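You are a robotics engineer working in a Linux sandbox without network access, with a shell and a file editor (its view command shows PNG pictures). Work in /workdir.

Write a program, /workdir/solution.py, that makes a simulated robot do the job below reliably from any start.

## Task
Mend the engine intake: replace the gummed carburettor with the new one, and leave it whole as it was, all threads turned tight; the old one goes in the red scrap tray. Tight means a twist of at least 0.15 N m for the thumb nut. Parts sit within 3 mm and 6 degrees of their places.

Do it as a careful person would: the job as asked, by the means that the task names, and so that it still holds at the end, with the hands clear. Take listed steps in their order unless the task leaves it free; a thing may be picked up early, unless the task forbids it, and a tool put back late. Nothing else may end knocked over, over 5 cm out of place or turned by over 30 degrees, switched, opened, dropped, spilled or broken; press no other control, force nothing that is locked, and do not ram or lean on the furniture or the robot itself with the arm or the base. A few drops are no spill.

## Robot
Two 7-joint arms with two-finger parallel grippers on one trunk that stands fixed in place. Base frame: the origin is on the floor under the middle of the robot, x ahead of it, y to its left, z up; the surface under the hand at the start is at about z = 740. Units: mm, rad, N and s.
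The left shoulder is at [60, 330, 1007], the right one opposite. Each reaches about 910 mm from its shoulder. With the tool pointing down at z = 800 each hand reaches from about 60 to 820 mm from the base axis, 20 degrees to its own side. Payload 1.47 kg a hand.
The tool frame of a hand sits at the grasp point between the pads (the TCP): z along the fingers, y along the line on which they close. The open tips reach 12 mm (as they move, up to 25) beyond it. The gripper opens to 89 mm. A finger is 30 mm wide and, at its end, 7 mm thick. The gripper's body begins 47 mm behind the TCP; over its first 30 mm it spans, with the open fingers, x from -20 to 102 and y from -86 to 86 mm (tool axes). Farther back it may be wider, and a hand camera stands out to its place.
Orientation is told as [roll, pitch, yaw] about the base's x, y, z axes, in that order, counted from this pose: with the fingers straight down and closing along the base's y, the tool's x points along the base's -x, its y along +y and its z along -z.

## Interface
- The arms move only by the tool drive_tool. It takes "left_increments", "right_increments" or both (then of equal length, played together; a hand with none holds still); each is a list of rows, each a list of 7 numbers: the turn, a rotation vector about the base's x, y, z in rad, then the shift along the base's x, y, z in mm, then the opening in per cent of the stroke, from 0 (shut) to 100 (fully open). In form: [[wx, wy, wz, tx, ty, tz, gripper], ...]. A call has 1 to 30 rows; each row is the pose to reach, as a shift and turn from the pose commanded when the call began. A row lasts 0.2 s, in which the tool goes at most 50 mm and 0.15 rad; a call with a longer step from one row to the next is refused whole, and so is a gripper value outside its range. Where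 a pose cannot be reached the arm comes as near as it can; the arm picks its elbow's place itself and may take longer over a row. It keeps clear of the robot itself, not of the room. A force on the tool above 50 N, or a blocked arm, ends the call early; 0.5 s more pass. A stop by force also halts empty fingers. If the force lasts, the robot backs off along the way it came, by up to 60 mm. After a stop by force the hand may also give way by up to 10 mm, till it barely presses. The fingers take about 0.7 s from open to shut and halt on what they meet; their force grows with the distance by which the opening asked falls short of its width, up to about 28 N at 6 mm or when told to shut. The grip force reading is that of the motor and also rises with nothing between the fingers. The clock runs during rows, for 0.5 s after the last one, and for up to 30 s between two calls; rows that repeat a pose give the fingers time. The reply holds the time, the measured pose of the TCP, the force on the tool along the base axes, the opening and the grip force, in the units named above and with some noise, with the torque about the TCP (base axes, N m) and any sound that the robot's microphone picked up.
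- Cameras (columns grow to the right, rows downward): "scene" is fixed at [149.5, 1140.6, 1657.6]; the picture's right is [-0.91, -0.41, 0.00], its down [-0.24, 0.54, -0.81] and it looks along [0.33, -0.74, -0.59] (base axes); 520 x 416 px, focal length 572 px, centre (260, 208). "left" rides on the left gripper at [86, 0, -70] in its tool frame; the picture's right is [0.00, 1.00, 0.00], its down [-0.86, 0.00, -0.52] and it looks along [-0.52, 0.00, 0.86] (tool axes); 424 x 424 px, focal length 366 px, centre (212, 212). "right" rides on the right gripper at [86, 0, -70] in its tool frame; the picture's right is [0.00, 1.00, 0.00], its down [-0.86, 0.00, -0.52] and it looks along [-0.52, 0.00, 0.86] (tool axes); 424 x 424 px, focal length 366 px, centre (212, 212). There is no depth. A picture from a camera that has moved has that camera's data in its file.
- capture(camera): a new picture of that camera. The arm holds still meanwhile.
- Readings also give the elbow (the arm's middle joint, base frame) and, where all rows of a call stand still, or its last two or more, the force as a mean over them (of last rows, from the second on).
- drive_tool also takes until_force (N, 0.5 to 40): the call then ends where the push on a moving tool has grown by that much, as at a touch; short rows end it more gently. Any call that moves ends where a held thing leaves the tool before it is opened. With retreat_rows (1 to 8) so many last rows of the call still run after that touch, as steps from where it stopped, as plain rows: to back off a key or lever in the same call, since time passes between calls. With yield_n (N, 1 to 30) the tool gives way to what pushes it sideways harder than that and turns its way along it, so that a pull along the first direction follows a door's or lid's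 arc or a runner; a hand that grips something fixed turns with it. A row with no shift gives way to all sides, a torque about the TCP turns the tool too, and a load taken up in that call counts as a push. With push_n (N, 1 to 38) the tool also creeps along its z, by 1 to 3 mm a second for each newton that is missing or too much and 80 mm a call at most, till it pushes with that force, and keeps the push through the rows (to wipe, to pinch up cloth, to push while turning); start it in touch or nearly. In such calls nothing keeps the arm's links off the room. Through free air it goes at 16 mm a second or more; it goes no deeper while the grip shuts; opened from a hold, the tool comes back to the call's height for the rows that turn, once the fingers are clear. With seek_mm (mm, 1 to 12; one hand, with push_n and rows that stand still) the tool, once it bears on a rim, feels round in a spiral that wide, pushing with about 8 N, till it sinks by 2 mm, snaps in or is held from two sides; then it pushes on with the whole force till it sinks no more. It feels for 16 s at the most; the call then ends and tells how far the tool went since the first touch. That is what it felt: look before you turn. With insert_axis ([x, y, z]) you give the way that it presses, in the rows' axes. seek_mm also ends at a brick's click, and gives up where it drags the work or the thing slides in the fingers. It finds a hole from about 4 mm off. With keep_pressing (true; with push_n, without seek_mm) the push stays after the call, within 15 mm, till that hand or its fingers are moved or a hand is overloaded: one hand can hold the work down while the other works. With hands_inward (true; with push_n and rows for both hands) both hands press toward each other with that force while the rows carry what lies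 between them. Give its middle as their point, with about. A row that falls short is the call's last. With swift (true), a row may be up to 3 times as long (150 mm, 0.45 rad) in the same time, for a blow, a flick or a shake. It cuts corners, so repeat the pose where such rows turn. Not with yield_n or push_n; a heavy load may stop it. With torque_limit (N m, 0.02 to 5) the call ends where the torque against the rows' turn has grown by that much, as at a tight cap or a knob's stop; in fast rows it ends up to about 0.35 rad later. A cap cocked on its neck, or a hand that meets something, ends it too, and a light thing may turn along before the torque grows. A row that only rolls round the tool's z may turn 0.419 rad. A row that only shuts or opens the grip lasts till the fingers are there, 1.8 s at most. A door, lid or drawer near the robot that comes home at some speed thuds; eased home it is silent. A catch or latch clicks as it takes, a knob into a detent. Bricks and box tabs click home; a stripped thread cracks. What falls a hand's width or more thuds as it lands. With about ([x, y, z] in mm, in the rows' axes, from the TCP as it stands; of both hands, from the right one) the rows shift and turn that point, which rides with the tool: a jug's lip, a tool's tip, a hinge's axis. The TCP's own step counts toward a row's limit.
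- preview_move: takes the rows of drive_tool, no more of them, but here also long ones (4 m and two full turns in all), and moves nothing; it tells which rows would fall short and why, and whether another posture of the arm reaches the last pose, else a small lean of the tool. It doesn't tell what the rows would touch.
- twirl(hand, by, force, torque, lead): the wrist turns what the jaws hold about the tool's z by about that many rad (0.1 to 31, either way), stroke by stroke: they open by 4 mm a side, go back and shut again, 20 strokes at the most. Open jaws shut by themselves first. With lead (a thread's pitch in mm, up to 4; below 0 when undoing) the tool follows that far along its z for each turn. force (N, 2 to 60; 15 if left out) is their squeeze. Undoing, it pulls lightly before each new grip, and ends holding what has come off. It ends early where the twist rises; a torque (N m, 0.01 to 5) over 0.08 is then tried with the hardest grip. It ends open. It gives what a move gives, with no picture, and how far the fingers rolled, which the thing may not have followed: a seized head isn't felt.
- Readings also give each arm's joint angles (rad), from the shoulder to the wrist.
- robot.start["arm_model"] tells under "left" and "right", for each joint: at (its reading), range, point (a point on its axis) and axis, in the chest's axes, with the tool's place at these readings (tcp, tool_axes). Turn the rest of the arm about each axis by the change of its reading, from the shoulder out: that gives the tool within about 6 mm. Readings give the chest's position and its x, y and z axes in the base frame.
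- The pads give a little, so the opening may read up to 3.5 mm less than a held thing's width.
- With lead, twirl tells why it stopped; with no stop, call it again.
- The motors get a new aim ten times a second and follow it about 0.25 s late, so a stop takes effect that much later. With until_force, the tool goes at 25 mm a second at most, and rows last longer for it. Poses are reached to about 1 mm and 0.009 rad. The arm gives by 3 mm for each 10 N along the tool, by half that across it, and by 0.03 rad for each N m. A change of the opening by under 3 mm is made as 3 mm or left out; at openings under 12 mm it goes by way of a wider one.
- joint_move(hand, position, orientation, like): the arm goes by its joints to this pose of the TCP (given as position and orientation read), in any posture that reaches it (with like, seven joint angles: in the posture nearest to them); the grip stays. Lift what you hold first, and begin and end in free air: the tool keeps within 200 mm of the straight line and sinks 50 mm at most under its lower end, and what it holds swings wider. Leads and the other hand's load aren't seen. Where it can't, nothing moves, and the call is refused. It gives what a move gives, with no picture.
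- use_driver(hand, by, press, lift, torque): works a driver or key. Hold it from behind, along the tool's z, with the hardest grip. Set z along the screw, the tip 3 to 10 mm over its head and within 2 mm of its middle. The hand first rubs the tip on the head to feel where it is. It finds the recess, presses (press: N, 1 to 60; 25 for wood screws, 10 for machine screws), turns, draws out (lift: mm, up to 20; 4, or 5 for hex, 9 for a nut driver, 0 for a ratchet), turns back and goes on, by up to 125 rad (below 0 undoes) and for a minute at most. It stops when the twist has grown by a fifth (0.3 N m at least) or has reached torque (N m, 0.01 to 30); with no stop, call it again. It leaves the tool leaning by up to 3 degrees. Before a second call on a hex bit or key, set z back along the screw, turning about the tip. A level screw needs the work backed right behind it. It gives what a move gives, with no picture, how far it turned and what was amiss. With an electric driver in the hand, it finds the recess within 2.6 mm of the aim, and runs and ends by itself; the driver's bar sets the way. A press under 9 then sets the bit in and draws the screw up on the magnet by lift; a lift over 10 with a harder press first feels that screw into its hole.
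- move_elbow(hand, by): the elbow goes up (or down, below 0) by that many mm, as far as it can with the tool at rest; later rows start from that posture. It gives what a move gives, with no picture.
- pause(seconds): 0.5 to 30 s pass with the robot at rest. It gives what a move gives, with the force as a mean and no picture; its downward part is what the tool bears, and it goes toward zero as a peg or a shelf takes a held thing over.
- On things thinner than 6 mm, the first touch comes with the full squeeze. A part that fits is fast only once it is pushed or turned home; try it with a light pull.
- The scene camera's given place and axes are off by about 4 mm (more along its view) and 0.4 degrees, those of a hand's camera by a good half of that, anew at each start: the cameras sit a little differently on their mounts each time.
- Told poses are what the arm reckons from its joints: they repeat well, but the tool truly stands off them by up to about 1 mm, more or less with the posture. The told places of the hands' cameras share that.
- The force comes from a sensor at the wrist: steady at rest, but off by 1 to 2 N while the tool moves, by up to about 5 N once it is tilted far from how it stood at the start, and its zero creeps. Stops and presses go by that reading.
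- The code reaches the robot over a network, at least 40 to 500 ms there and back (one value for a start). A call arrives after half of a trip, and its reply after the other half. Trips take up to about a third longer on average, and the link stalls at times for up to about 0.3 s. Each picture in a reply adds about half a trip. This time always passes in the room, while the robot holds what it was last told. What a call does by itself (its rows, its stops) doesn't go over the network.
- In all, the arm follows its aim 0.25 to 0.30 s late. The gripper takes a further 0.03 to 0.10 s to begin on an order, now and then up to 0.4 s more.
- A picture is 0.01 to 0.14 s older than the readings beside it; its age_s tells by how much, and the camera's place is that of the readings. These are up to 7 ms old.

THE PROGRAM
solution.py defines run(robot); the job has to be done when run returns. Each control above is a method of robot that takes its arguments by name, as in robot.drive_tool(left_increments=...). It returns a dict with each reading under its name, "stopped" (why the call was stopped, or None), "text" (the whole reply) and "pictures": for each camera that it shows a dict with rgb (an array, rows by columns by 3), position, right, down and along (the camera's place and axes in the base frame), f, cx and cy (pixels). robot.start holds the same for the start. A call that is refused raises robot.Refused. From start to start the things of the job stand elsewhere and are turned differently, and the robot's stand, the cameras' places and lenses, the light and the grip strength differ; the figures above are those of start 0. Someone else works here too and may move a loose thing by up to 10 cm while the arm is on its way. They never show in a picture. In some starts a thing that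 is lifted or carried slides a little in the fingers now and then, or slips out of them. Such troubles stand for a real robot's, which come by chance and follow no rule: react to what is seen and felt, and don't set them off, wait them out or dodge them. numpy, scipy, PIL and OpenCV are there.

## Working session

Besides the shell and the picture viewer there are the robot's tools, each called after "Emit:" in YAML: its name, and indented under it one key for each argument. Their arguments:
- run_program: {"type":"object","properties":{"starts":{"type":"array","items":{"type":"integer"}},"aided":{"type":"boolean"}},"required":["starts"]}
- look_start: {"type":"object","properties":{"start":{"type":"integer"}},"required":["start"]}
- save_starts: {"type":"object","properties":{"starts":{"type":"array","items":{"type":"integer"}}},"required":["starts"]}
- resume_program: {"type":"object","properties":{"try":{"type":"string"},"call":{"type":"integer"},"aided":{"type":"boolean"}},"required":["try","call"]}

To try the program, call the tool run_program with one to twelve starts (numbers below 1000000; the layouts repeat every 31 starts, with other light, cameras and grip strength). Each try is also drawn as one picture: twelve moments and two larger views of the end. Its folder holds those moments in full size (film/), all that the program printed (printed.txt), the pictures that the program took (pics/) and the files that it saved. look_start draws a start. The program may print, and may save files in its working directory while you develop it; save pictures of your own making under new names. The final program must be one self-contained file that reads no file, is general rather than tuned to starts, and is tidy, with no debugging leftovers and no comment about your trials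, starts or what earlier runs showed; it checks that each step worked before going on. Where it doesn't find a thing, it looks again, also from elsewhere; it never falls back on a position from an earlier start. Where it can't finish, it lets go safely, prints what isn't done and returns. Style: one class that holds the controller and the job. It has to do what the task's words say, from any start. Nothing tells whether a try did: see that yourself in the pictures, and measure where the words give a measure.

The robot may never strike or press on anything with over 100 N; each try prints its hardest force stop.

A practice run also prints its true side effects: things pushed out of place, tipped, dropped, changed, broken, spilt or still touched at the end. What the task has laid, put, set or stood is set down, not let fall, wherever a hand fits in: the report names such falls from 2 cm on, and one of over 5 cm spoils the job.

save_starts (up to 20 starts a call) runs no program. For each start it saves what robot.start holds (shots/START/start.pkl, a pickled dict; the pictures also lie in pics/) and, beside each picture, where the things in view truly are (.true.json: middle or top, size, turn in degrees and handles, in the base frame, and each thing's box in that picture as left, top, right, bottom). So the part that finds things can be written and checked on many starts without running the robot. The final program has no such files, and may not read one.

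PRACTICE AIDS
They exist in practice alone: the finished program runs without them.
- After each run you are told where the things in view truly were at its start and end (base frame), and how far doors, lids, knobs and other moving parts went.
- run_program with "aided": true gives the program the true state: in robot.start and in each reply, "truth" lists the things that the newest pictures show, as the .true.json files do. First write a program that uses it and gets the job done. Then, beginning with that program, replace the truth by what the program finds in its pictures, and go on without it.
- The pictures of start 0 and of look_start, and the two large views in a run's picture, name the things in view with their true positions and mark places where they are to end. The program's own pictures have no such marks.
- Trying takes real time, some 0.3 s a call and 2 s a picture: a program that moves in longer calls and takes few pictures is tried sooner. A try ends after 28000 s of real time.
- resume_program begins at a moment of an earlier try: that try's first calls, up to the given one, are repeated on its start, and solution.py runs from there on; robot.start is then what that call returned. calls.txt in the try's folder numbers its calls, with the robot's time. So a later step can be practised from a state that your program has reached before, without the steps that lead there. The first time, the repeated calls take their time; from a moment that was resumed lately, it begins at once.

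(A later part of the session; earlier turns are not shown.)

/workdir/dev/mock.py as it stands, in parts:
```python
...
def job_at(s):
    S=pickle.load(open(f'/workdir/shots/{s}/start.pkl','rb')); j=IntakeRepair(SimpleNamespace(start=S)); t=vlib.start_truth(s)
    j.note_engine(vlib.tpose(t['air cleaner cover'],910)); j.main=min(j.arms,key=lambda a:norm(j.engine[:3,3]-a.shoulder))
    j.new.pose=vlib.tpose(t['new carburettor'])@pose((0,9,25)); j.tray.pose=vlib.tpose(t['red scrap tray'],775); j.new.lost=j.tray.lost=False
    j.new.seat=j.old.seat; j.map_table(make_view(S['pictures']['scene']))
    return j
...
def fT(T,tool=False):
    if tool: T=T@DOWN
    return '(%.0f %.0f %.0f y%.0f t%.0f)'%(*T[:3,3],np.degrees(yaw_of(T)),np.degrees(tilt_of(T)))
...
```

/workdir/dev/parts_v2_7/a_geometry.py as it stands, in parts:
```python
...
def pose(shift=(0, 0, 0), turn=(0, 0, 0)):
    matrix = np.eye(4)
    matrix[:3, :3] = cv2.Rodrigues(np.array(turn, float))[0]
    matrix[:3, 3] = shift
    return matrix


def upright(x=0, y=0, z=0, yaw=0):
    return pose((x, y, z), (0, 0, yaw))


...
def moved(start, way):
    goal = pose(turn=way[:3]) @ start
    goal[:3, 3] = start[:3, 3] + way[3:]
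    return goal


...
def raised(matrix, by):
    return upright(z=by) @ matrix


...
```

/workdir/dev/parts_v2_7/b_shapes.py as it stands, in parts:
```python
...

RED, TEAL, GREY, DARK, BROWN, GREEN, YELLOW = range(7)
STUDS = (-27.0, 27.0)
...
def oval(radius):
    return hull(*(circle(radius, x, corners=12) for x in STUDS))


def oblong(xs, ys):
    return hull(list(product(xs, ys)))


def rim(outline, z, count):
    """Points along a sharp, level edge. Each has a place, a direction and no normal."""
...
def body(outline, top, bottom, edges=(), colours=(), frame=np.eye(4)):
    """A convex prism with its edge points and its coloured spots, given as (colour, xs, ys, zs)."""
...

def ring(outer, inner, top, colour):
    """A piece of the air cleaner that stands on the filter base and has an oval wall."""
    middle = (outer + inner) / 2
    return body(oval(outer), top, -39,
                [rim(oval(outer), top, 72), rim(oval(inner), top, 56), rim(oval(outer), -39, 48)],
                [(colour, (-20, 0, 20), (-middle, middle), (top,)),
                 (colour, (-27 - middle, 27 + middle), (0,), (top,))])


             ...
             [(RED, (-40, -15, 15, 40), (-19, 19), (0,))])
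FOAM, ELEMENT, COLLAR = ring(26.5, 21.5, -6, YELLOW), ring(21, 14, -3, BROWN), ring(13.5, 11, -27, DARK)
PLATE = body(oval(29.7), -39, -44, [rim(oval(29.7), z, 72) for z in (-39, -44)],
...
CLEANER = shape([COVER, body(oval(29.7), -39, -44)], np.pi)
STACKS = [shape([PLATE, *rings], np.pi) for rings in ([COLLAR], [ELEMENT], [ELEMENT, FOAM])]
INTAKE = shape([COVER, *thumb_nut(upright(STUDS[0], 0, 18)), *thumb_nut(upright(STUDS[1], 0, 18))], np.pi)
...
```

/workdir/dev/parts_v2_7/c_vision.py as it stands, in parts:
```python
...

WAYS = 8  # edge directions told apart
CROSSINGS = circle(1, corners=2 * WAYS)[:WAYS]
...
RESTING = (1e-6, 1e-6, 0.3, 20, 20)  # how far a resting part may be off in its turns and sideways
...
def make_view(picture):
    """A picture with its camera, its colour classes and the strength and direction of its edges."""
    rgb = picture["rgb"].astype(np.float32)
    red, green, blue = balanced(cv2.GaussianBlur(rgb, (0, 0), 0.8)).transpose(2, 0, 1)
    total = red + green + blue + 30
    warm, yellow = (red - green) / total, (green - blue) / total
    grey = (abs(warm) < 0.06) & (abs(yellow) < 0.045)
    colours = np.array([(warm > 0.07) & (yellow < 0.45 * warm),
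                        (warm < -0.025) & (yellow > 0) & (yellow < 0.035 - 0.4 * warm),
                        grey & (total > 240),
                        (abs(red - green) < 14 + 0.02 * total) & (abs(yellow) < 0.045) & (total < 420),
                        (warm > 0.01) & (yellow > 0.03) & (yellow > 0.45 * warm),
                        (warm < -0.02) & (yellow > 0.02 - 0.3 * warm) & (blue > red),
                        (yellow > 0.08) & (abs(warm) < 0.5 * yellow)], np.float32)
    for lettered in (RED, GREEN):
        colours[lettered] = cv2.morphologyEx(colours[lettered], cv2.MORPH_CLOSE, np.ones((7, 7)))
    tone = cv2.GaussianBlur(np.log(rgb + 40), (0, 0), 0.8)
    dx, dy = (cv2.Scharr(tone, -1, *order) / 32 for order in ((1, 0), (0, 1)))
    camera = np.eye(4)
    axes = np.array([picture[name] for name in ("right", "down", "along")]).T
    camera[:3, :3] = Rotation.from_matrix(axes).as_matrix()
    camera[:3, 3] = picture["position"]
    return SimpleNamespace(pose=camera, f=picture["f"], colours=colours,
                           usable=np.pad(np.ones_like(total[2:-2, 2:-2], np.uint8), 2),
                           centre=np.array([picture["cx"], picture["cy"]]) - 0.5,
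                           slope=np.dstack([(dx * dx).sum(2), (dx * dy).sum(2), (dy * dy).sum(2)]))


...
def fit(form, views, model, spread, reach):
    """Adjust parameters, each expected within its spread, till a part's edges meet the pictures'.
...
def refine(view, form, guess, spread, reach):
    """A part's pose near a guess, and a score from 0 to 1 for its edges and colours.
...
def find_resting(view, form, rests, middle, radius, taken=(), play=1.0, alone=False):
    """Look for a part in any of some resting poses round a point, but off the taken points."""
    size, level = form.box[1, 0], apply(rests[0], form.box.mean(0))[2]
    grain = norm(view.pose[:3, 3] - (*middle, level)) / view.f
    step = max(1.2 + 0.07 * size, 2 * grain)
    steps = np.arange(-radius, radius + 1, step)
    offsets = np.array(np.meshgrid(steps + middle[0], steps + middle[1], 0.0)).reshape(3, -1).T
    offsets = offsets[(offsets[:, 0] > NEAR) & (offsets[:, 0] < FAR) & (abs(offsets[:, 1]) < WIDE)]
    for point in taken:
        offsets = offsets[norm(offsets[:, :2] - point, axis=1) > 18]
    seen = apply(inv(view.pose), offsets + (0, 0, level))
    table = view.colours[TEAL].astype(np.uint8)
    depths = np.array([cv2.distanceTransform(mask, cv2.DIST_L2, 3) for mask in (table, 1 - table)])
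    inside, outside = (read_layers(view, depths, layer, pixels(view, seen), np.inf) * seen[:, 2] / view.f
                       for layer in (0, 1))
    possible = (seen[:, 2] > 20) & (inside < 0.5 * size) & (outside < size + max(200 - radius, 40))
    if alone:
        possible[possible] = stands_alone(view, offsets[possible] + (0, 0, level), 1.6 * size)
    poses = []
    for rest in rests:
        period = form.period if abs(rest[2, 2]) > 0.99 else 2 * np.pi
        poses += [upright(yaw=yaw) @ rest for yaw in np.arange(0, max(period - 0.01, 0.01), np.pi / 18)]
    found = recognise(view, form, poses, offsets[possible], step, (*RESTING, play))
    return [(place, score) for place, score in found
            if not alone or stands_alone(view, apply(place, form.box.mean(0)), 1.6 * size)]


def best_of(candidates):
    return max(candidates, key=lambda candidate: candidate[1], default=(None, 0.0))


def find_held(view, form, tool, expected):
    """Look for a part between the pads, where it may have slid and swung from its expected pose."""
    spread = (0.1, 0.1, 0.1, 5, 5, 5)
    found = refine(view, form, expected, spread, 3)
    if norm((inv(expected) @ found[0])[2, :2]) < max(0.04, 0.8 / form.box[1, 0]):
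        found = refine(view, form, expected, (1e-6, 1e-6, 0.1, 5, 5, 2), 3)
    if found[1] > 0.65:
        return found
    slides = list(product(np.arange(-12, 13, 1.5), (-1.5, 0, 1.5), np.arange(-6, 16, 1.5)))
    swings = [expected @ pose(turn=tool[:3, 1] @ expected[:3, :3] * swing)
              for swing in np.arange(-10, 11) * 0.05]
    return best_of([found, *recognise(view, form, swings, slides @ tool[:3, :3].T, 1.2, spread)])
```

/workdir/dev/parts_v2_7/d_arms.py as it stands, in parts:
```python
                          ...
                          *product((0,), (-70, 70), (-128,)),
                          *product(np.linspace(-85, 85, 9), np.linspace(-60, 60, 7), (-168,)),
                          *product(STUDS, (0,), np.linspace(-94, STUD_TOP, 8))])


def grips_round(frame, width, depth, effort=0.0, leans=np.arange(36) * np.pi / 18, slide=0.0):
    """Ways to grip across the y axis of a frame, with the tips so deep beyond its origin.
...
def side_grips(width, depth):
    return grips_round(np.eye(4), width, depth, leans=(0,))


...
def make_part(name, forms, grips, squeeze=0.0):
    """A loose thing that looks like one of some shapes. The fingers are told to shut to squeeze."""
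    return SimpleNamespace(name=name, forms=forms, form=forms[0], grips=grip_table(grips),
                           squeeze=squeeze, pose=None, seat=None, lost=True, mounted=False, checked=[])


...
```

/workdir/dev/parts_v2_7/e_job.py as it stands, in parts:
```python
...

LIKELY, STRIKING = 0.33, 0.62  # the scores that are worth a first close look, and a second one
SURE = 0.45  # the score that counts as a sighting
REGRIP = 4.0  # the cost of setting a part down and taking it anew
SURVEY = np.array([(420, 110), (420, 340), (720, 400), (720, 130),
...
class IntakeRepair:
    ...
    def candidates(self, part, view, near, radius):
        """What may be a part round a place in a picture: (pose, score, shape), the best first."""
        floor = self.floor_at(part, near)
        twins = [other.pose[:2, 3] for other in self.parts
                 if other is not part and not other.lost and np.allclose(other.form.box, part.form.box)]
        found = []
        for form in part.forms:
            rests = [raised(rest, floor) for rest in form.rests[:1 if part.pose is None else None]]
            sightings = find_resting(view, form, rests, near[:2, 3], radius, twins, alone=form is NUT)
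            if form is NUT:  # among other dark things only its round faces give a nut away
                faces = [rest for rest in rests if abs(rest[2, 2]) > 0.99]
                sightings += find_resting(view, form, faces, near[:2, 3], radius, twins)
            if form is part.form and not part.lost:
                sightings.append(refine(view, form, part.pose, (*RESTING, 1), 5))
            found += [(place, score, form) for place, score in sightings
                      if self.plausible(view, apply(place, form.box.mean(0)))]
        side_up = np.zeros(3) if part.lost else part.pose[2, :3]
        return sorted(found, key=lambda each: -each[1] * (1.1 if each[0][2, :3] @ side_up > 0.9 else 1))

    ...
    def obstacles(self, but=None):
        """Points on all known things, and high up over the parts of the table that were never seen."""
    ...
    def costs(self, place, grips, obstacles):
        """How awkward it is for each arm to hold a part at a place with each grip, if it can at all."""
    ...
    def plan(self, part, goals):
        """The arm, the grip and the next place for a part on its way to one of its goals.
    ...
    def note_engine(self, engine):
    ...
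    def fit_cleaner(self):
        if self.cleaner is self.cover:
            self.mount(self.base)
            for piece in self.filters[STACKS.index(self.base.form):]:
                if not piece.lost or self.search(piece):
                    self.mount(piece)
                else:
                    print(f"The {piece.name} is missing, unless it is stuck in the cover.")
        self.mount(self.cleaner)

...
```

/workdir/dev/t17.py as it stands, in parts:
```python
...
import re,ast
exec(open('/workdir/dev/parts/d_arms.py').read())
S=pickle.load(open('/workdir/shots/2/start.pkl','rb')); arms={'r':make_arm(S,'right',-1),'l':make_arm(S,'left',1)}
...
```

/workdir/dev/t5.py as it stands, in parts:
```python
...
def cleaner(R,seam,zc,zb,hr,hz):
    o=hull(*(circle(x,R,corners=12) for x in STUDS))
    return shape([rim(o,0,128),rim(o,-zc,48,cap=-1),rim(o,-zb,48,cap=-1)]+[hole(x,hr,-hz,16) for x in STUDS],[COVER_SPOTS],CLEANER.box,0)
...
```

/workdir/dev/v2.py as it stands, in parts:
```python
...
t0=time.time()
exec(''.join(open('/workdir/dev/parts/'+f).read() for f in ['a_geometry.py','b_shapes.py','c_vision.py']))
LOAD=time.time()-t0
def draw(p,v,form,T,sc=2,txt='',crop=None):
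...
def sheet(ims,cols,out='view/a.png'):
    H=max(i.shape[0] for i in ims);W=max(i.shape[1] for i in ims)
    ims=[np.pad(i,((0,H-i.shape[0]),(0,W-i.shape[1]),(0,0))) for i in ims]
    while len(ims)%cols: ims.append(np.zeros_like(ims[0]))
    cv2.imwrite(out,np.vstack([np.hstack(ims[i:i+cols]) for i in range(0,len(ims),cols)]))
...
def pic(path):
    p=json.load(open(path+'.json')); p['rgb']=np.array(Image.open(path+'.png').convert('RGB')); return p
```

View /workdir/view/a.png

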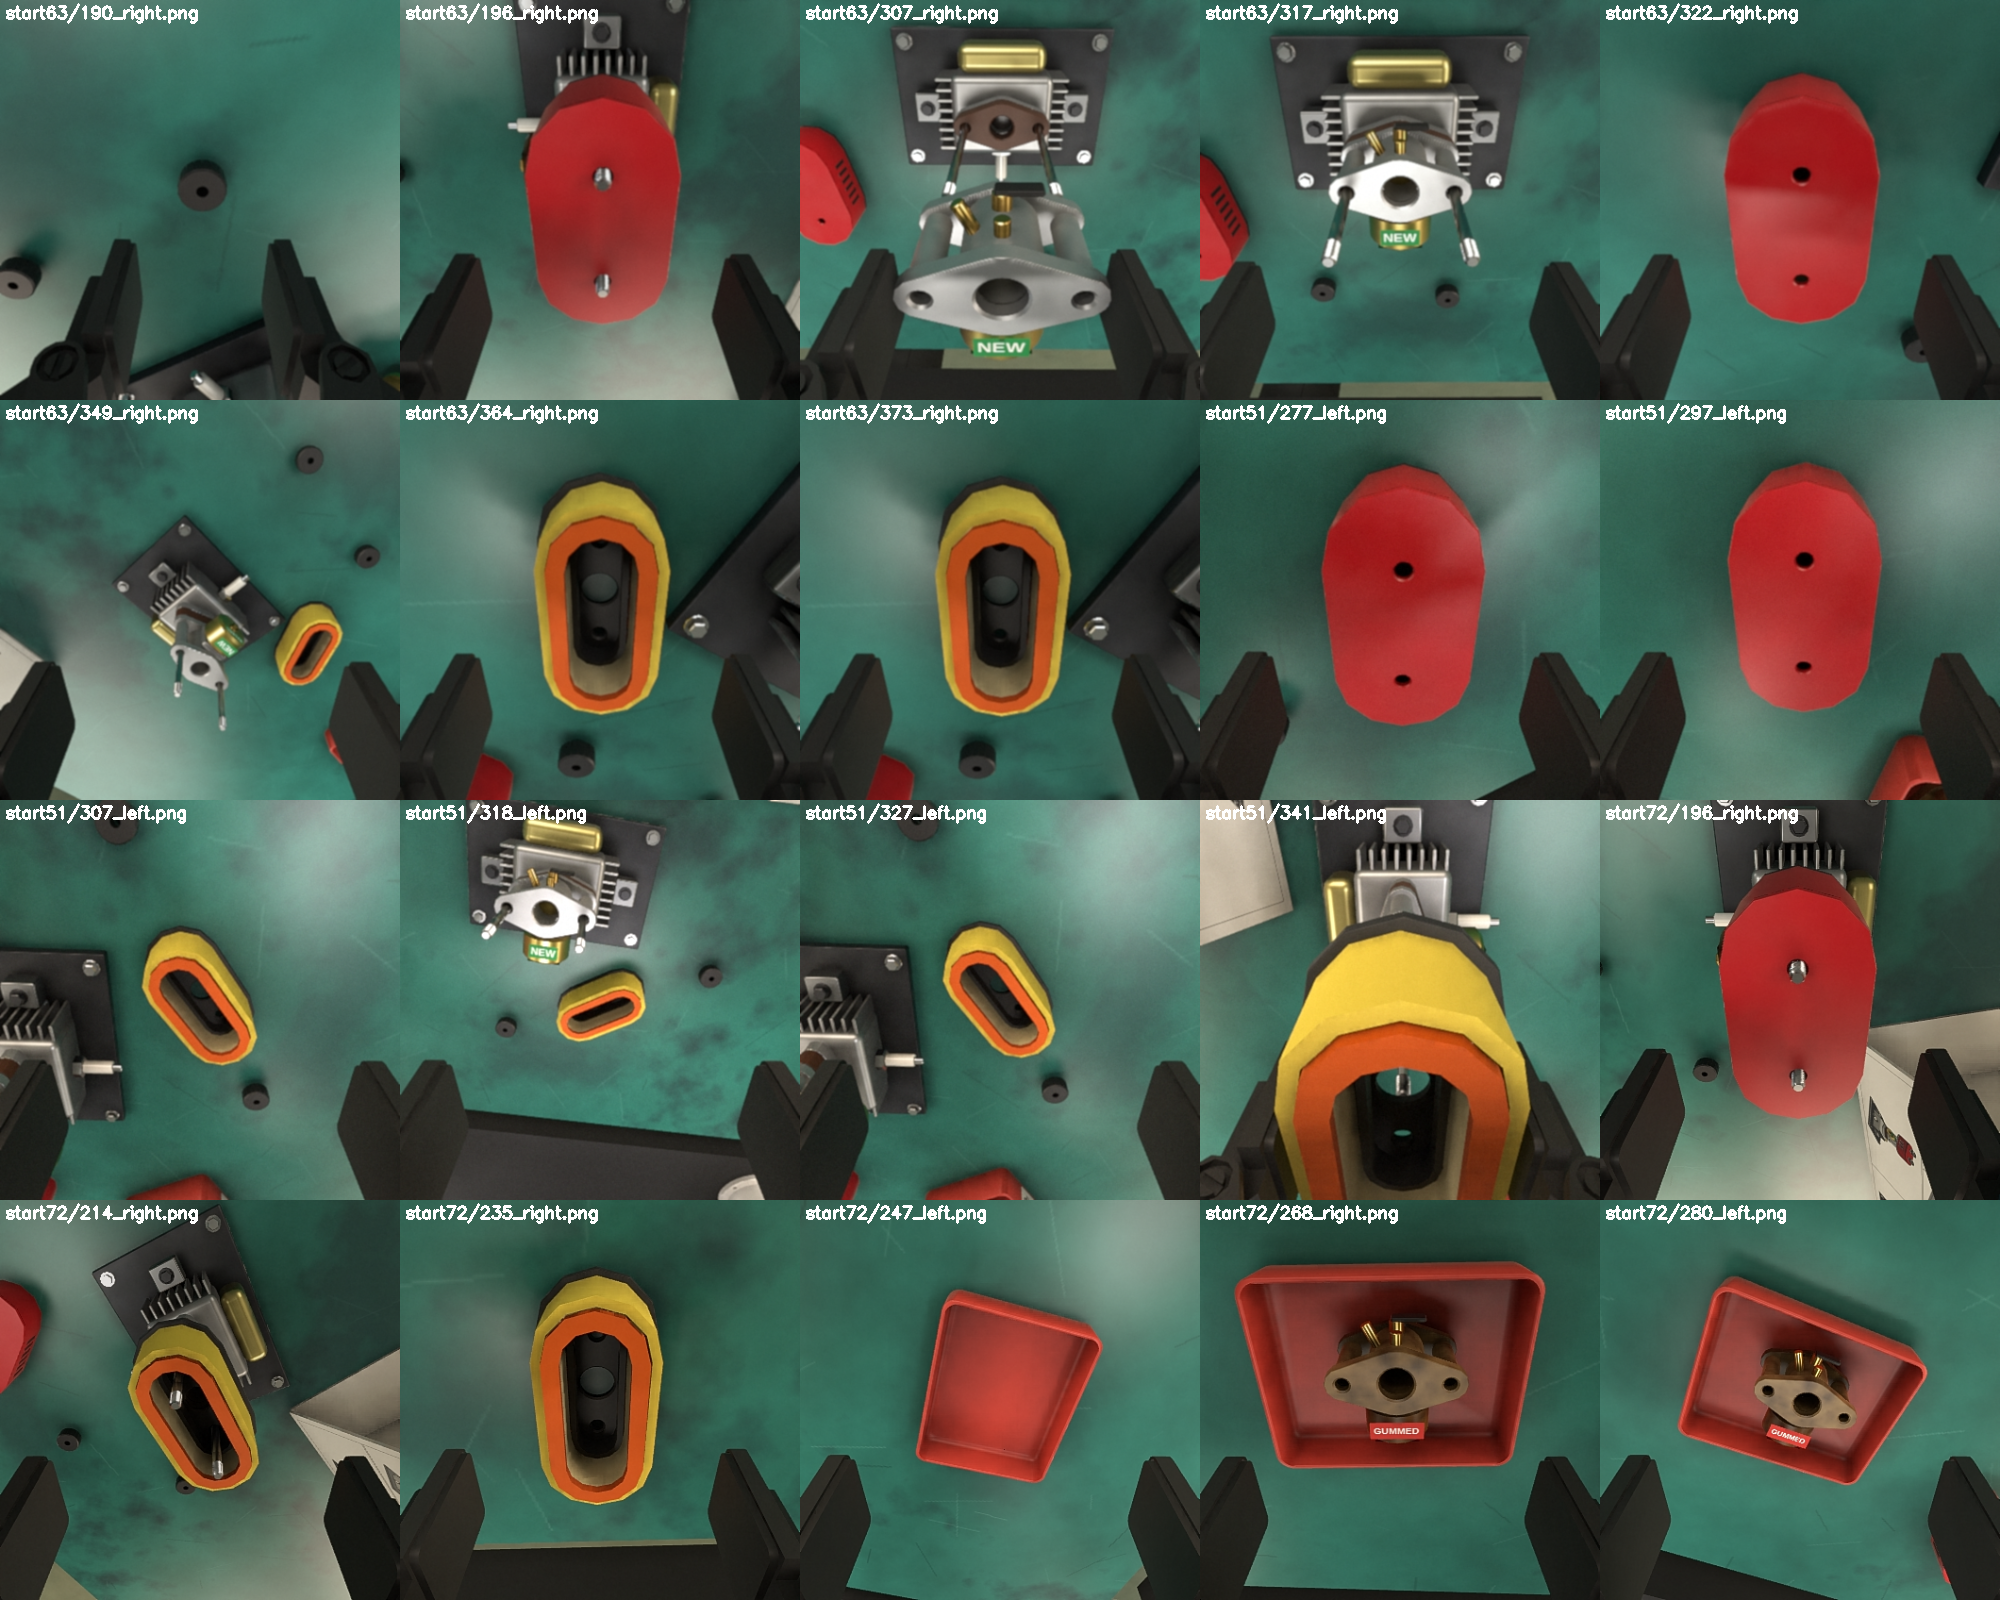

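```bash
cd /workdir/dev && cat > t51.py <<'E'
from mock import *
from v2 import draw,sheet,pic
j=job_at(0); ims=[]
def test(path,forms,depth):
    p=pic('/workdir/runs/'+path); v=make_view(p); arm=j.arms[0 if 'left' in path else 1]
    tool=v.pose@inv(arm.mount); exp=tool@inv(side_grips(59.5,depth)[0][0])
    if exp[2,2]<0: print('?')
    for f in forms:
        T,s=find_held(v,f,tool,exp); e=fit(f,[v],lambda x:[inv(v.pose)@moved(T,x)],(*RESTING,1),1)[1]
        print(path,round(s,2),'edges',round(e,2),fT(inv(exp)@T),(inv(exp)@T)[:3,3])
    ims.append(draw(p,v,f,T,sc=1.5,txt='%.2f'%s))
test('035_start51/pics/341_left',STACKS,44)
test('035_start51/pics/362_left',STACKS[2:],44)
test('035_start51/pics/285_left',[CLEANER],44)
test('035_start72/pics/365_right',STACKS[2:],44)
for path,xy in (('035_start51/pics/332_left',None),('035_start63/pics/364_right',None),('035_start51/pics/348_left',None),('035_start72/pics/235_right',None)):
    p=pic('/workdir/runs/'+path); v=make_view(p); eye,al=v.pose[:3,3],v.pose[:3,2]; c=eye+al*(780-eye[2])/al[2]
    for f in STACKS:
        T,s=best_of(find_resting(v,f,[raised(f.rests[0],740)],c[:2],30)); print(path,fT(T) if s else None,round(s,2))
    ims.append(draw(p,v,f,T,sc=1.5,txt='%.2f'%s))
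sheet(ims,4,'/workdir/view/a.png')
E
export OMP_NUM_THREADS=1 OPENBLAS_NUM_THREADS=1; timeout 100 python3 t51.py; grep -n "" ../runs/035_start72/calls.txt | sed -n '170,200p' | cut -d: -f2 | tr '\n' ';'
```

```text
035_start51/pics/341_left 0.08 edges 0.19 (1 0 -1 y1 t0) [ 0.64  0.16 -1.31]
035_start51/pics/341_left 0.27 edges 0.32 (7 1 -20 y0 t6) [  7.39   0.88 -19.53]
035_start51/pics/341_left 0.23 edges 0.39 (-2 0 2 y-0 t0) [-2.02  0.44  2.17]
035_start51/pics/362_left 0.25 edges 0.34 (-8 2 5 y0 t8) [-8.    1.61  4.55]
035_start51/pics/285_left 0.65 edges 0.77 (-3 1 -1 y-0 t1) [-2.81  1.   -0.64]
035_start72/pics/365_right 0.44 edges 0.62 (-2 -2 -0 y-0 t1) [-1.98 -2.02 -0.14]
035_start51/pics/332_left (436 18 785 y127 t0) 0.19
035_start51/pics/332_left (438 24 781 y125 t0) 0.23
035_start51/pics/332_left (434 17 783 y140 t0) 0.18
035_start63/pics/364_right (610 -86 786 y34 t0) 0.15
035_start63/pics/364_right (607 -86 782 y24 t0) 0.24
035_start63/pics/364_right (609 -89 784 y31 t0) 0.54
035_start51/pics/348_left (390 -3 786 y90 t0) 0.2
035_start51/pics/348_left (391 1 785 y93 t0) 0.37
035_start51/pics/348_left (391 -3 788 y90 t0) 0.65
035_start72/pics/235_right (390 -335 782 y173 t0) 0.16
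035_start72/pics/235_right (388 -339 783 y176 t0) 0.31
035_start72/pics/235_right (392 -339 783 y-2 t0) 0.64
170 382.1 s drive_tool;171 383.7 s drive_tool;172 385.1 s pause;173 385.7 s capture;174 388.5 s drive_tool;175 390.6 s joint_move;176 392.1 s drive_tool;177 393.6 s pause;178 394.0 s capture;179 396.6 s drive_tool;180 398.1 s drive_tool;181 399.9 s joint_move;182 401.9 s drive_tool;183 403.5 s pause;184 404.1 s capture;185 407.1 s drive_tool;186 410.9 s drive_tool;187 413.1 s drive_tool;188 414.6 s pause;189 418.5 s drive_tool;190 423.7 s drive_tool;191 425.5 s drive_tool;192 427.1 s drive_tool;193 429.0 s drive_tool;194 430.6 s drive_tool;195 432.3 s drive_tool;196 433.8 s pause;197 434.3 s capture;198 438.2 s drive_tool;199 440.7 s joint_move;200 442.1 s drive_tool;
```

View /workdir/view/a.png

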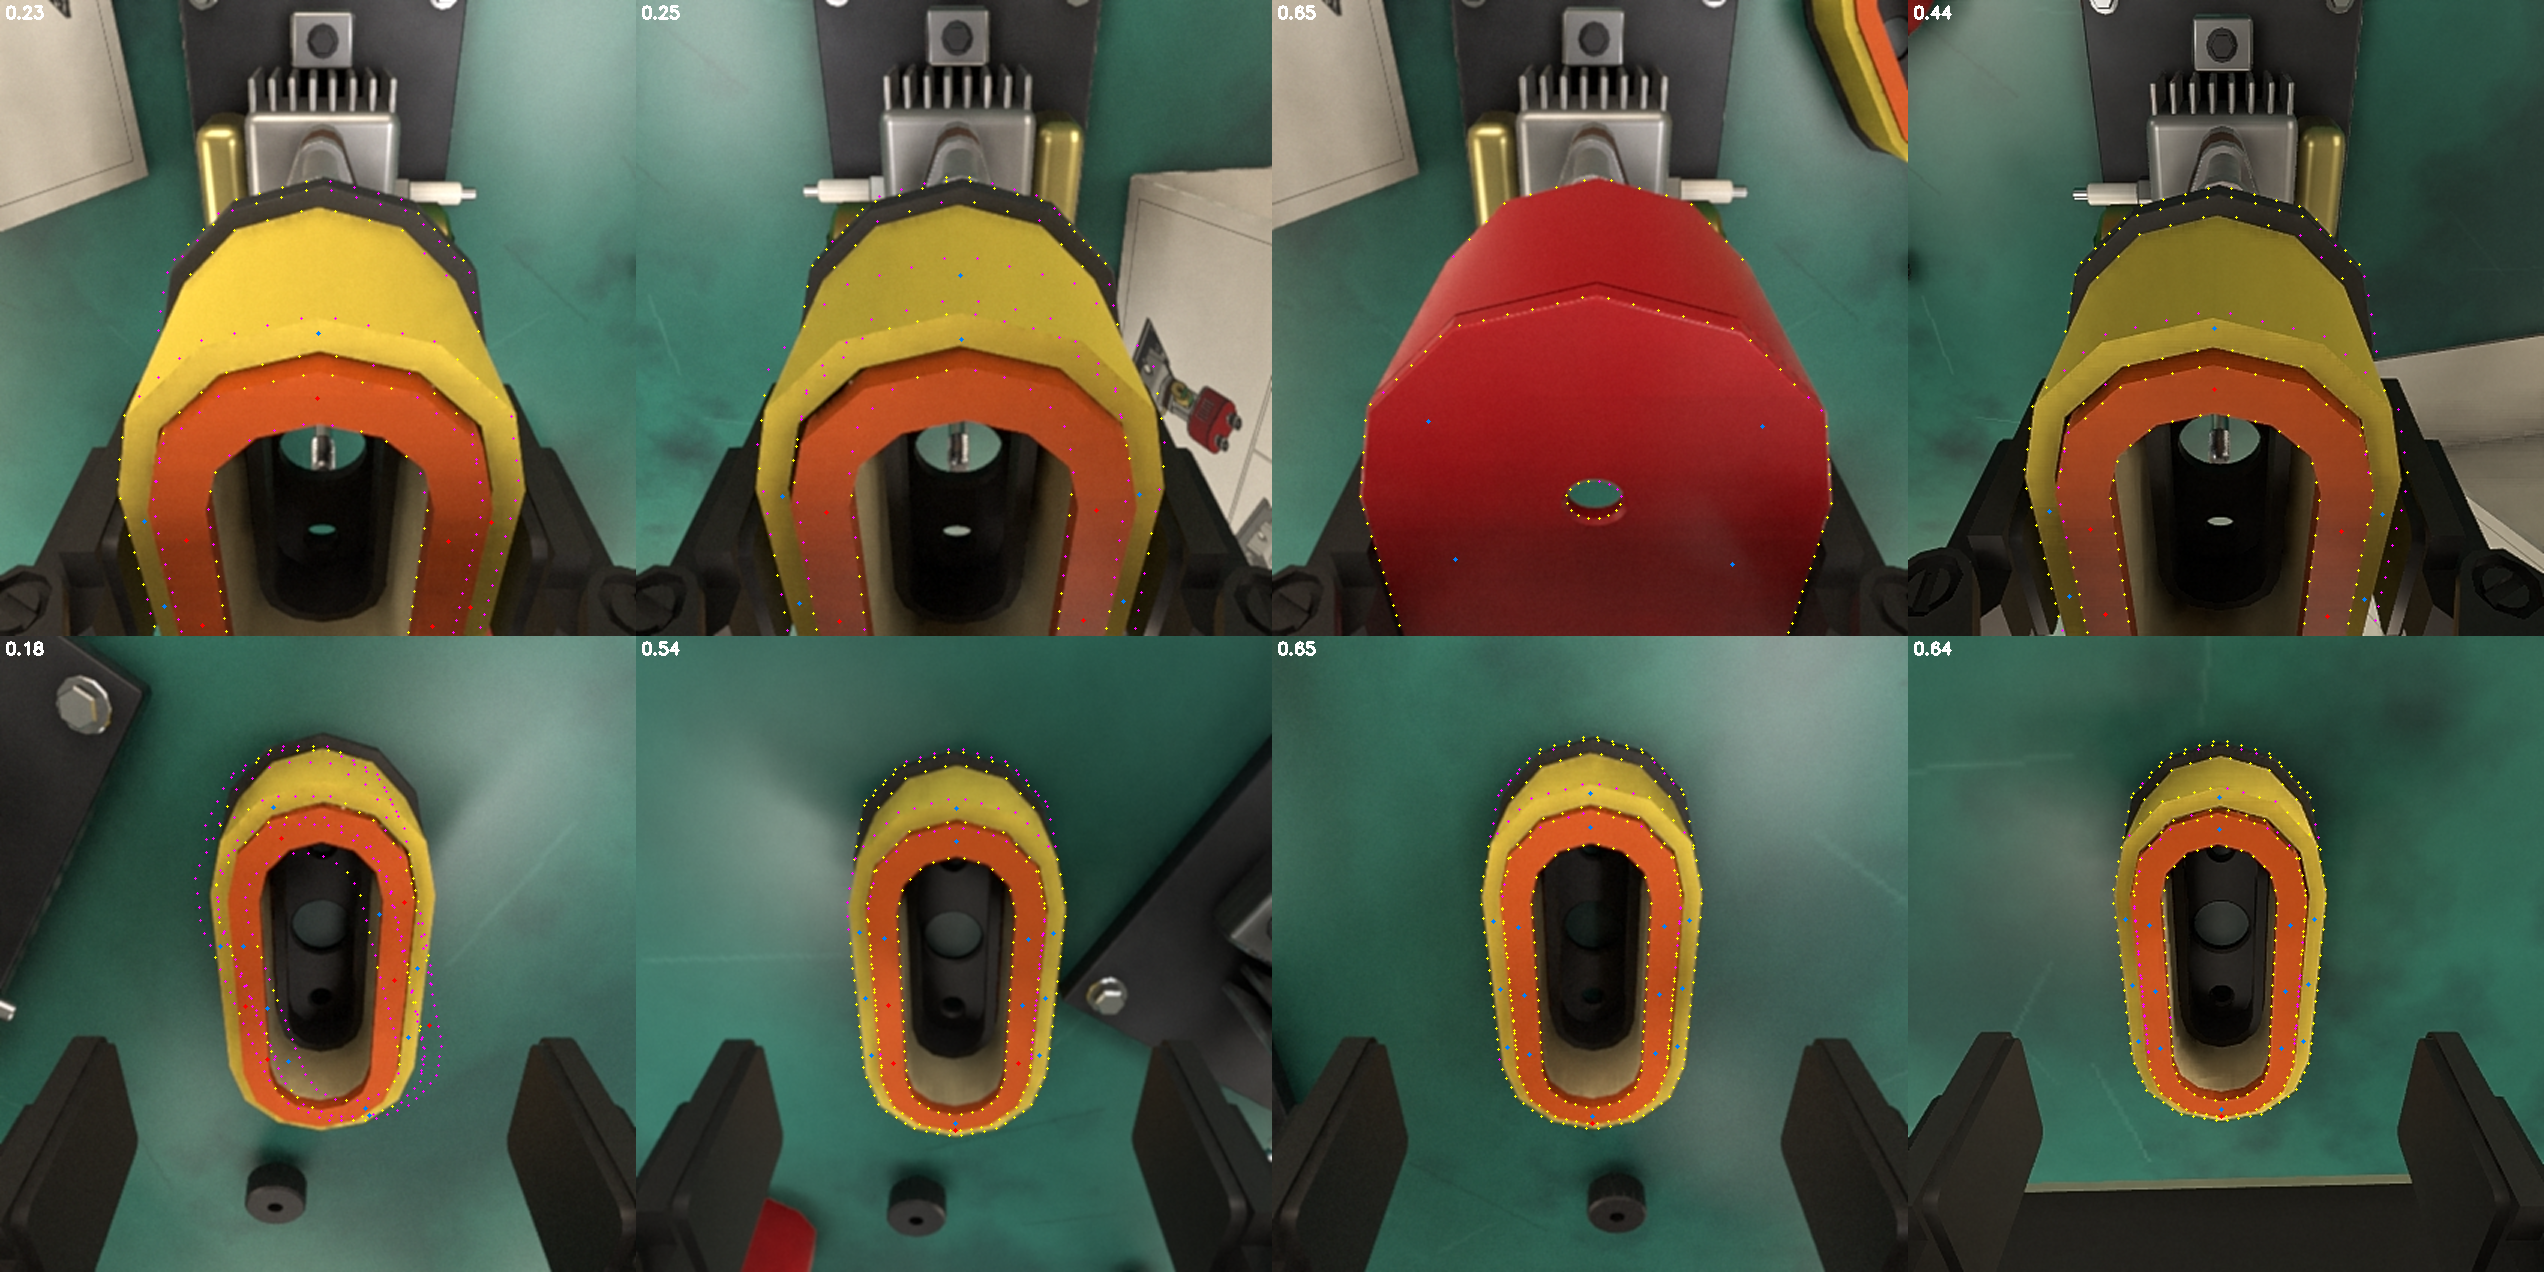

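```bash
cd /workdir/dev && grep -h "~ find_held" ../runs/03[34]_*/log.txt | awk '{print $(NF-1)}' | sort -n | head -12 | tr '\n' ' '; python3 - <<'E'
def sub(f,a,b):
    s=open('parts/'+f).read(); assert a in s,a; open('parts/'+f,'w').write(s.replace(a,b))
sub('b_shapes.py','GREEN, YELLOW = range(7)','GREEN, YELLOW, ORANGE = range(8)')
sub('b_shapes.py','ring(21, 14, -3, BROWN)','ring(21, 14, -3, ORANGE)')
sub('c_vision.py','''(abs(warm) < 0.5 * yellow)], np.float32)''','''(abs(warm) < 0.5 * yellow),
                        (warm > 0.1) & (yellow > 0.17 * warm)], np.float32)''')
sub('e_job.py','''            for piece in self.filters[STACKS.index(self.base.form):]:
''','''            inside = [form is self.base.form for form in STACKS].index(True)
            for piece in self.filters[inside:]:
''')
sub('d_arms.py','''                          *product(np.linspace(-85, 85, 9), np.linspace(-60, 60, 7), (-168,)),
''','''                          *product(np.linspace(-85, 85, 9), np.linspace(-60, 60, 7), (-168,)),
                          *rim(oblong((-85, 85), (-60, 60)), -164, 96)[:, 0],
''')
sub('d_arms.py','''    return grips_round(np.eye(4), width, depth, leans=(0,))
''','''    """Across the long sides of an oval piece: in the middle or, where that is cramped, beside it."""
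    return [grip for slide in (0, -10, 10, -20, 20)
            for grip in grips_round(np.eye(4), width, depth, abs(slide) / 8, (0,), slide)]
''')
E
cat > t52.py <<'E'
from mock import *
from v2 import draw,sheet,pic
j=job_at(0)
def form_of(d,drop):
    fo,fi,ft,eo,ei,et,po=d
    F,E=ring(fo,fi,ft,YELLOW),ring(eo,ei,et,ORANGE)
    if drop: E.edges=E.edges[72:]
    P=body(oval(po),-39,-44,[rim(oval(po),z,72) for z in ((-39,-44) if drop<2 else (-44,))])
    bs=[P,E,F]
    return SimpleNamespace(edges=np.concatenate([b.edges for b in bs]),spots=np.vstack([b.spots for b in bs]),solids=[np.unique(ConvexHull(b.corners).equations.round(4),axis=0) for b in bs])
V=[]
for path,off in (('035_start51/pics/341_left',(-2,.4,2)),('035_start51/pics/362_left',(-2,.4,2)),('035_start51/pics/383_left',(-2,.4,2)),('035_start72/pics/365_right',(-2,-2,0))):
    p=pic('/workdir/runs/'+path); v=make_view(p); arm=j.arms[0 if 'left' in path else 1]
    V.append((p,v,v.pose@inv(arm.mount)@inv(side_grips(59.5,44)[0][0])@pose(off)))
for path,T in (('035_start63/pics/364_right',(609,-89,784,31)),('035_start51/pics/348_left',(391,-3,788,90)),('035_start72/pics/235_right',(392,-339,783,-2))):
    p=pic('/workdir/runs/'+path); V.append((p,make_view(p),upright(*T[:3],np.radians(T[3]))))
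def ev(d,drop):
    f=form_of(d,drop); return [fit(f,[v],lambda x:[inv(v.pose)@moved(T,x)],(1e-6,1e-6,.1,5,5,2),3)[1] for p,v,T in V]
d=np.array([26.5,21.5,-6,21,14,-3,29.7]); t0=time.time()
for drop in (0,1,2): print(drop,np.round(ev(d,drop),2))
best=np.mean(ev(d,1))
for st in (.6,.3,.3):
  for i in range(7):
    for s in (st,-st):
        e=d.copy(); e[i]+=s*(2 if i in(2,5) else 1); m=np.mean(ev(e,1))
        if m>best: d,best=e,m; break
  print(d,best,time.time()-t0)
  if time.time()-t0>25: break
for drop in (0,1,2): print(drop,np.round(ev(d,drop),2))
E
export OMP_NUM_THREADS=1 OPENBLAS_NUM_THREADS=1; timeout 80 python3 t52.py
```

```text
0.59 0.60 0.62 0.65 0.65 0.65 0.67 0.67 0.67 0.67 0.68 0.68 0 [0.47 0.49 0.46 0.48 0.64 0.68 0.67]
1 [0.58 0.58 0.55 0.58 0.65 0.71 0.74]
2 [0.62 0.62 0.61 0.57 0.68 0.74 0.77]
[26.5 22.1 -6.  21.6 14.  -3.  29.7] 0.6703936954016682 2.7272212505340576
[26.2 22.1 -6.  21.6 14.  -3.6 29.7] 0.6879773892789078 5.566641807556152
[26.2 22.1 -6.  21.9 14.  -3.6 29.7] 0.6931390743591835 8.101597785949707
0 [0.56 0.49 0.51 0.7  0.7  0.75 0.77]
1 [0.63 0.56 0.56 0.81 0.73 0.78 0.78]
2 [0.66 0.63 0.64 0.86 0.77 0.82 0.8 ]
```

```bash
cd /workdir/dev && python3 - <<'E'
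def sub(f,a,b):
    s=open('parts/'+f).read(); assert a in s,a; open('parts/'+f,'w').write(s.replace(a,b))
sub('b_shapes.py','''def ring(outer, inner, top, colour):
    """A piece of the air cleaner that stands on the filter base and has an oval wall."""
    middle = (outer + inner) / 2
    return body(oval(outer), top, -39,
                [rim(oval(outer), top, 72), rim(oval(inner), top, 56), rim(oval(outer), -39, 48)],
''','''def ring(outer, inner, top, colour, sheathed=False):
    """A piece of the air cleaner that stands on the filter base and has an oval wall."""
    middle = (outer + inner) / 2
    outside = [] if sheathed else [rim(oval(outer), top, 72), rim(oval(outer), -39, 48)]
    return body(oval(outer), top, -39, [rim(oval(inner), top, 56), *outside],
''')
sub('b_shapes.py','''FOAM, ELEMENT, COLLAR = ring(26.5, 21.5, -6, YELLOW), ring(21, 14, -3, ORANGE), ring(13.5, 11, -27, DARK)
''','''FOAM, COLLAR = ring(26.2, 22.1, -6, YELLOW), ring(13.5, 11, -27, DARK)
ELEMENT, SHEATHED_ELEMENT = (ring(21.5, 14, -3.6, ORANGE, sheathed) for sheathed in (False, True))
''')
sub('b_shapes.py','[ELEMENT], [ELEMENT, FOAM])','[ELEMENT], [SHEATHED_ELEMENT, FOAM])')
E
sed -i 's/,STACKS,44/,STACKS[2:],44/' t51.py; sed -i 's/c\[:2\],30/c[:2],45/' t51.py
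cat >> t51.py <<'E'
j.note_engine(upright(670,-220,910,-np.pi/2)); j.main=j.arms[1]; j.new.lost=j.tray.lost=True; j.bare[:]=True
for n in j.nuts: n.lost=True
for xy in ((608,-87),(500,0)):
    j.cleaner.pose=upright(*xy,784,np.radians(-149)); j.cleaner.mounted=False
    a,g,goal=j.plan(j.cleaner,[j.cleaner.seat]); print(a.name,g['pose'][:3,3],j.costs(j.cleaner.pose,j.cleaner.grips,j.obstacles(but=j.cleaner))[1])
j.cleaner.pose=j.engine; print(j.costs(j.cleaner.pose,j.cleaner.grips,j.obstacles(but=j.cleaner))[1])
E
export OMP_NUM_THREADS=1 OPENBLAS_NUM_THREADS=1; timeout 100 python3 t51.py; cd ..; python3 dev/build.py dev/hook.py
```

```text
035_start51/pics/341_left 0.3 edges 0.37 (1 -0 -0 y1 t1) [ 0.57 -0.41 -0.17]
035_start51/pics/362_left 0.3 edges 0.34 (-10 2 5 y-0 t12) [-10.32   1.85   5.23]
035_start51/pics/285_left 0.65 edges 0.77 (-3 1 -1 y-0 t1) [-2.81  1.   -0.64]
035_start72/pics/365_right 0.61 edges 0.67 (-2 -2 -0 y0 t1) [-1.66 -2.01 -0.02]
035_start51/pics/332_left (431 14 781 y130 t0) 0.15
035_start51/pics/332_left (439 17 786 y119 t0) 0.3
035_start51/pics/332_left (437 16 787 y124 t0) 0.55
035_start63/pics/364_right (612 -99 784 y54 t0) 0.14
035_start63/pics/364_right (609 -89 784 y31 t0) 0.61
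035_start63/pics/364_right (608 -90 783 y31 t0) 0.45
035_start51/pics/348_left (390 -3 786 y90 t0) 0.2
035_start51/pics/348_left (389 -2 785 y91 t0) 0.4
035_start51/pics/348_left (390 -3 789 y90 t0) 0.78
035_start72/pics/235_right (376 -336 787 y-2 t0) 0.18
035_start72/pics/235_right (392 -339 784 y-2 t0) 0.65
035_start72/pics/235_right (392 -339 784 y-2 t0) 0.77
right [  0.     0.   -26.56] [6.46  inf  inf  inf 6.81  inf  inf  inf 7.32  inf]
right [  0.     0.   -26.56] [3.51  inf 4.76  inf 4.76  inf 6.01  inf 6.    inf]
[0.48 0.5  1.73 1.75 1.73 1.75 2.98 3.   2.98 3.  ]
1664 lines
```

```bash
cd /workdir/dev && python3 - <<'E'
def sub(f,a,b):
    s=open('parts/'+f).read(); assert a in s,a; open('parts/'+f,'w').write(s.replace(a,b))
sub('d_arms.py','abs(slide) / 8','abs(slide) / 15')
sub('c_vision.py','''    found = refine(view, form, expected, spread, 3)
    if norm((inv(expected) @ found[0])[2, :2]) < max(0.04, 0.8 / form.box[1, 0]):
        found = refine(view, form, expected, (1e-6, 1e-6, 0.1, 5, 5, 2), 3)
    if found[1] > 0.65:
        return found
''','''    level = (1e-6, 1e-6, 0.1, 5, 5, 2)
    found = refine(view, form, expected, spread, 3)
    if norm((inv(expected) @ found[0])[2, :2]) < max(0.04, 0.8 / form.box[1, 0]):
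        found = refine(view, form, expected, level, 3)
    if found[1] < SURE:
        found = best_of([found, *(refine(view, form, pose(tool[:3, :3] @ shift) @ expected, level, 4)
                                  for shift in product((-3, -1, 1, 3), (-1, 1), (-2, 0, 2)))])
    if found[1] > 0.65:
        return found
''')
sub('e_job.py','''LIKELY, STRIKING = 0.33, 0.62  # the scores that are worth a first close look, and a second one
SURE = 0.45  # the score that counts as a sighting
''','')
sub('c_vision.py','''WAYS = 8 ''','''LIKELY, STRIKING = 0.33, 0.62  # the scores that are worth a first close look, and a second one
SURE = 0.45  # the score that counts as a sighting
WAYS = 8 ''')
sub('e_job.py','''        for form in part.forms:
''','''        for form in reversed(part.forms):
            if any(score > SURE for _, score, _ in found):
                break
''')
sub('d_arms.py','''"""A loose thing that looks like one of some shapes. The fingers are told to shut to squeeze."""''','''"""A loose thing with its possible shapes, the fullest last. The fingers are told to shut to squeeze."""''')
sub('c_vision.py','''    return [(place, score) for place, score in found
            if not alone''','''    return [(place, score) for place, score in found
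            if not alone''')
E
sed -i 's/^test(.035_start51.pics.285_left.*$/test("035_start51\/pics\/383_left",STACKS[2:],44); test("035_start51\/pics\/404_left",STACKS[2:],44)/; s/^for path,xy in .*$/for path,xy in ():/' t51.py
export OMP_NUM_THREADS=1 OPENBLAS_NUM_THREADS=1; timeout 100 python3 t51.py; cd ..; python3 dev/build.py dev/hook.py
```

```text
035_start51/pics/341_left 0.55 edges 0.61 (-3 1 4 y1 t0) [-2.76  1.32  3.79]
035_start51/pics/362_left 0.5 edges 0.55 (-3 1 4 y0 t0) [-3.24  1.32  3.57]
035_start51/pics/383_left 0.49 edges 0.54 (-4 1 4 y-0 t0) [-3.68  0.88  3.6 ]
035_start51/pics/404_left 0.51 edges 0.56 (-4 1 4 y0 t0) [-3.57  0.81  3.63]
035_start72/pics/365_right 0.61 edges 0.67 (-2 -2 -0 y0 t1) [-1.66 -2.01 -0.02]
right [  0.     0.   -26.56] [6.46  inf  inf  inf 6.23  inf  inf  inf 6.15  inf]
right [  0.     0.   -26.56] [3.51  inf 4.17  inf 4.17  inf 4.84  inf 4.84  inf]
[0.48 0.5  1.15 1.17 1.15 1.17 1.82 1.84 1.81 1.83]
1670 lines
```

Emit:
run_program:
  starts: [51,63]

```text
start 51: the program ran to its end; ended at 768 s after 398 calls; force stops 0; side effects: none; picture: runs/036_start51/film.png
truly, at the start (base frame, mm): heat insulator middle [570.0, 80.0, 809.0], turned -90.0 degrees; new carburettor middle [709.0, 229.0, 765.0], turned -30.0 degrees; filter base middle [570.0, 80.0, 874.0], turned -90.0 degrees; air cleaner cover middle [570.0, 80.0, 891.0], turned -90.0 degrees; thumb nut middle [570.0, 107.0, 919.0], turned -90.0 degrees; thumb nut middle [570.0, 53.0, 919.0], turned -90.0 degrees; gummed carburettor middle [561.0, 80.0, 841.0], turned -90.0 degrees; red scrap tray top [436.0, 361.0, 744.0], turned -60.0 degrees; scrap tray middle [436.0, 361.0, 757.0], turned -60.0 degrees; leaflet middle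 [766.0, -126.0, 873.0], turned -87.0 degrees
truly, at the end (base frame, mm): filter base middle [570.0, 80.0, 874.0], turned -90.0 degrees; air cleaner cover middle [571.0, 80.0, 890.0], turned -90.0 degrees; thumb nut middle [570.0, 107.0, 919.0], turned 51.0 degrees; thumb nut middle [570.0, 53.0, 919.0], turned 137.0 degrees; gummed carburettor middle [438.0, 361.0, 769.0], turned -59.0 degrees; red scrap tray top [436.0, 361.0, 744.0], turned -60.0 degrees; scrap tray middle [436.0, 361.0, 757.0], turned -60.0 degrees
The intake is mended.
t=768 engine (570.2 80.1 910.1 y89.9 t0.0)

start 63: the program ran to its end; ended at 990 s after 458 calls; force stops 0; side effects: none; picture: runs/036_start63/film.png
truly, at the start (base frame, mm): heat insulator middle [670.0, -220.0, 809.0], turned -90.0 degrees; new carburettor middle [745.0, -101.0, 765.0], turned -60.0 degrees; filter base middle [670.0, -220.0, 874.0], turned -90.0 degrees; air cleaner cover middle [670.0, -220.0, 891.0], turned -90.0 degrees; thumb nut middle [670.0, -193.0, 919.0], turned -90.0 degrees; thumb nut middle [670.0, -247.0, 919.0], turned -90.0 degrees; gummed carburettor middle [661.0, -220.0, 841.0], turned -90.0 degrees; red scrap tray top [642.0, 172.0, 744.0], turned -95.0 degrees
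truly, at the end (base frame, mm): heat insulator middle [670.0, -220.0, 809.0], turned -90.0 degrees; new carburettor middle [662.0, -220.0, 841.0], turned -90.0 degrees; filter base middle [670.0, -220.0, 874.0], turned -90.0 degrees; air cleaner cover middle [670.0, -220.0, 891.0], turned -90.0 degrees; thumb nut middle [670.0, -193.0, 919.0], turned 171.0 degrees; thumb nut middle [670.0, -247.0, 919.0], turned 168.0 degrees; gummed carburettor middle [643.0, 175.0, 769.0], turned -97.0 degrees; red scrap tray top [642.0, 172.0, 744.0], turned -95.0 degrees
The intake is mended.
t=990 engine (670.1 -220.2 910.2 y89.9 t0.0)
```

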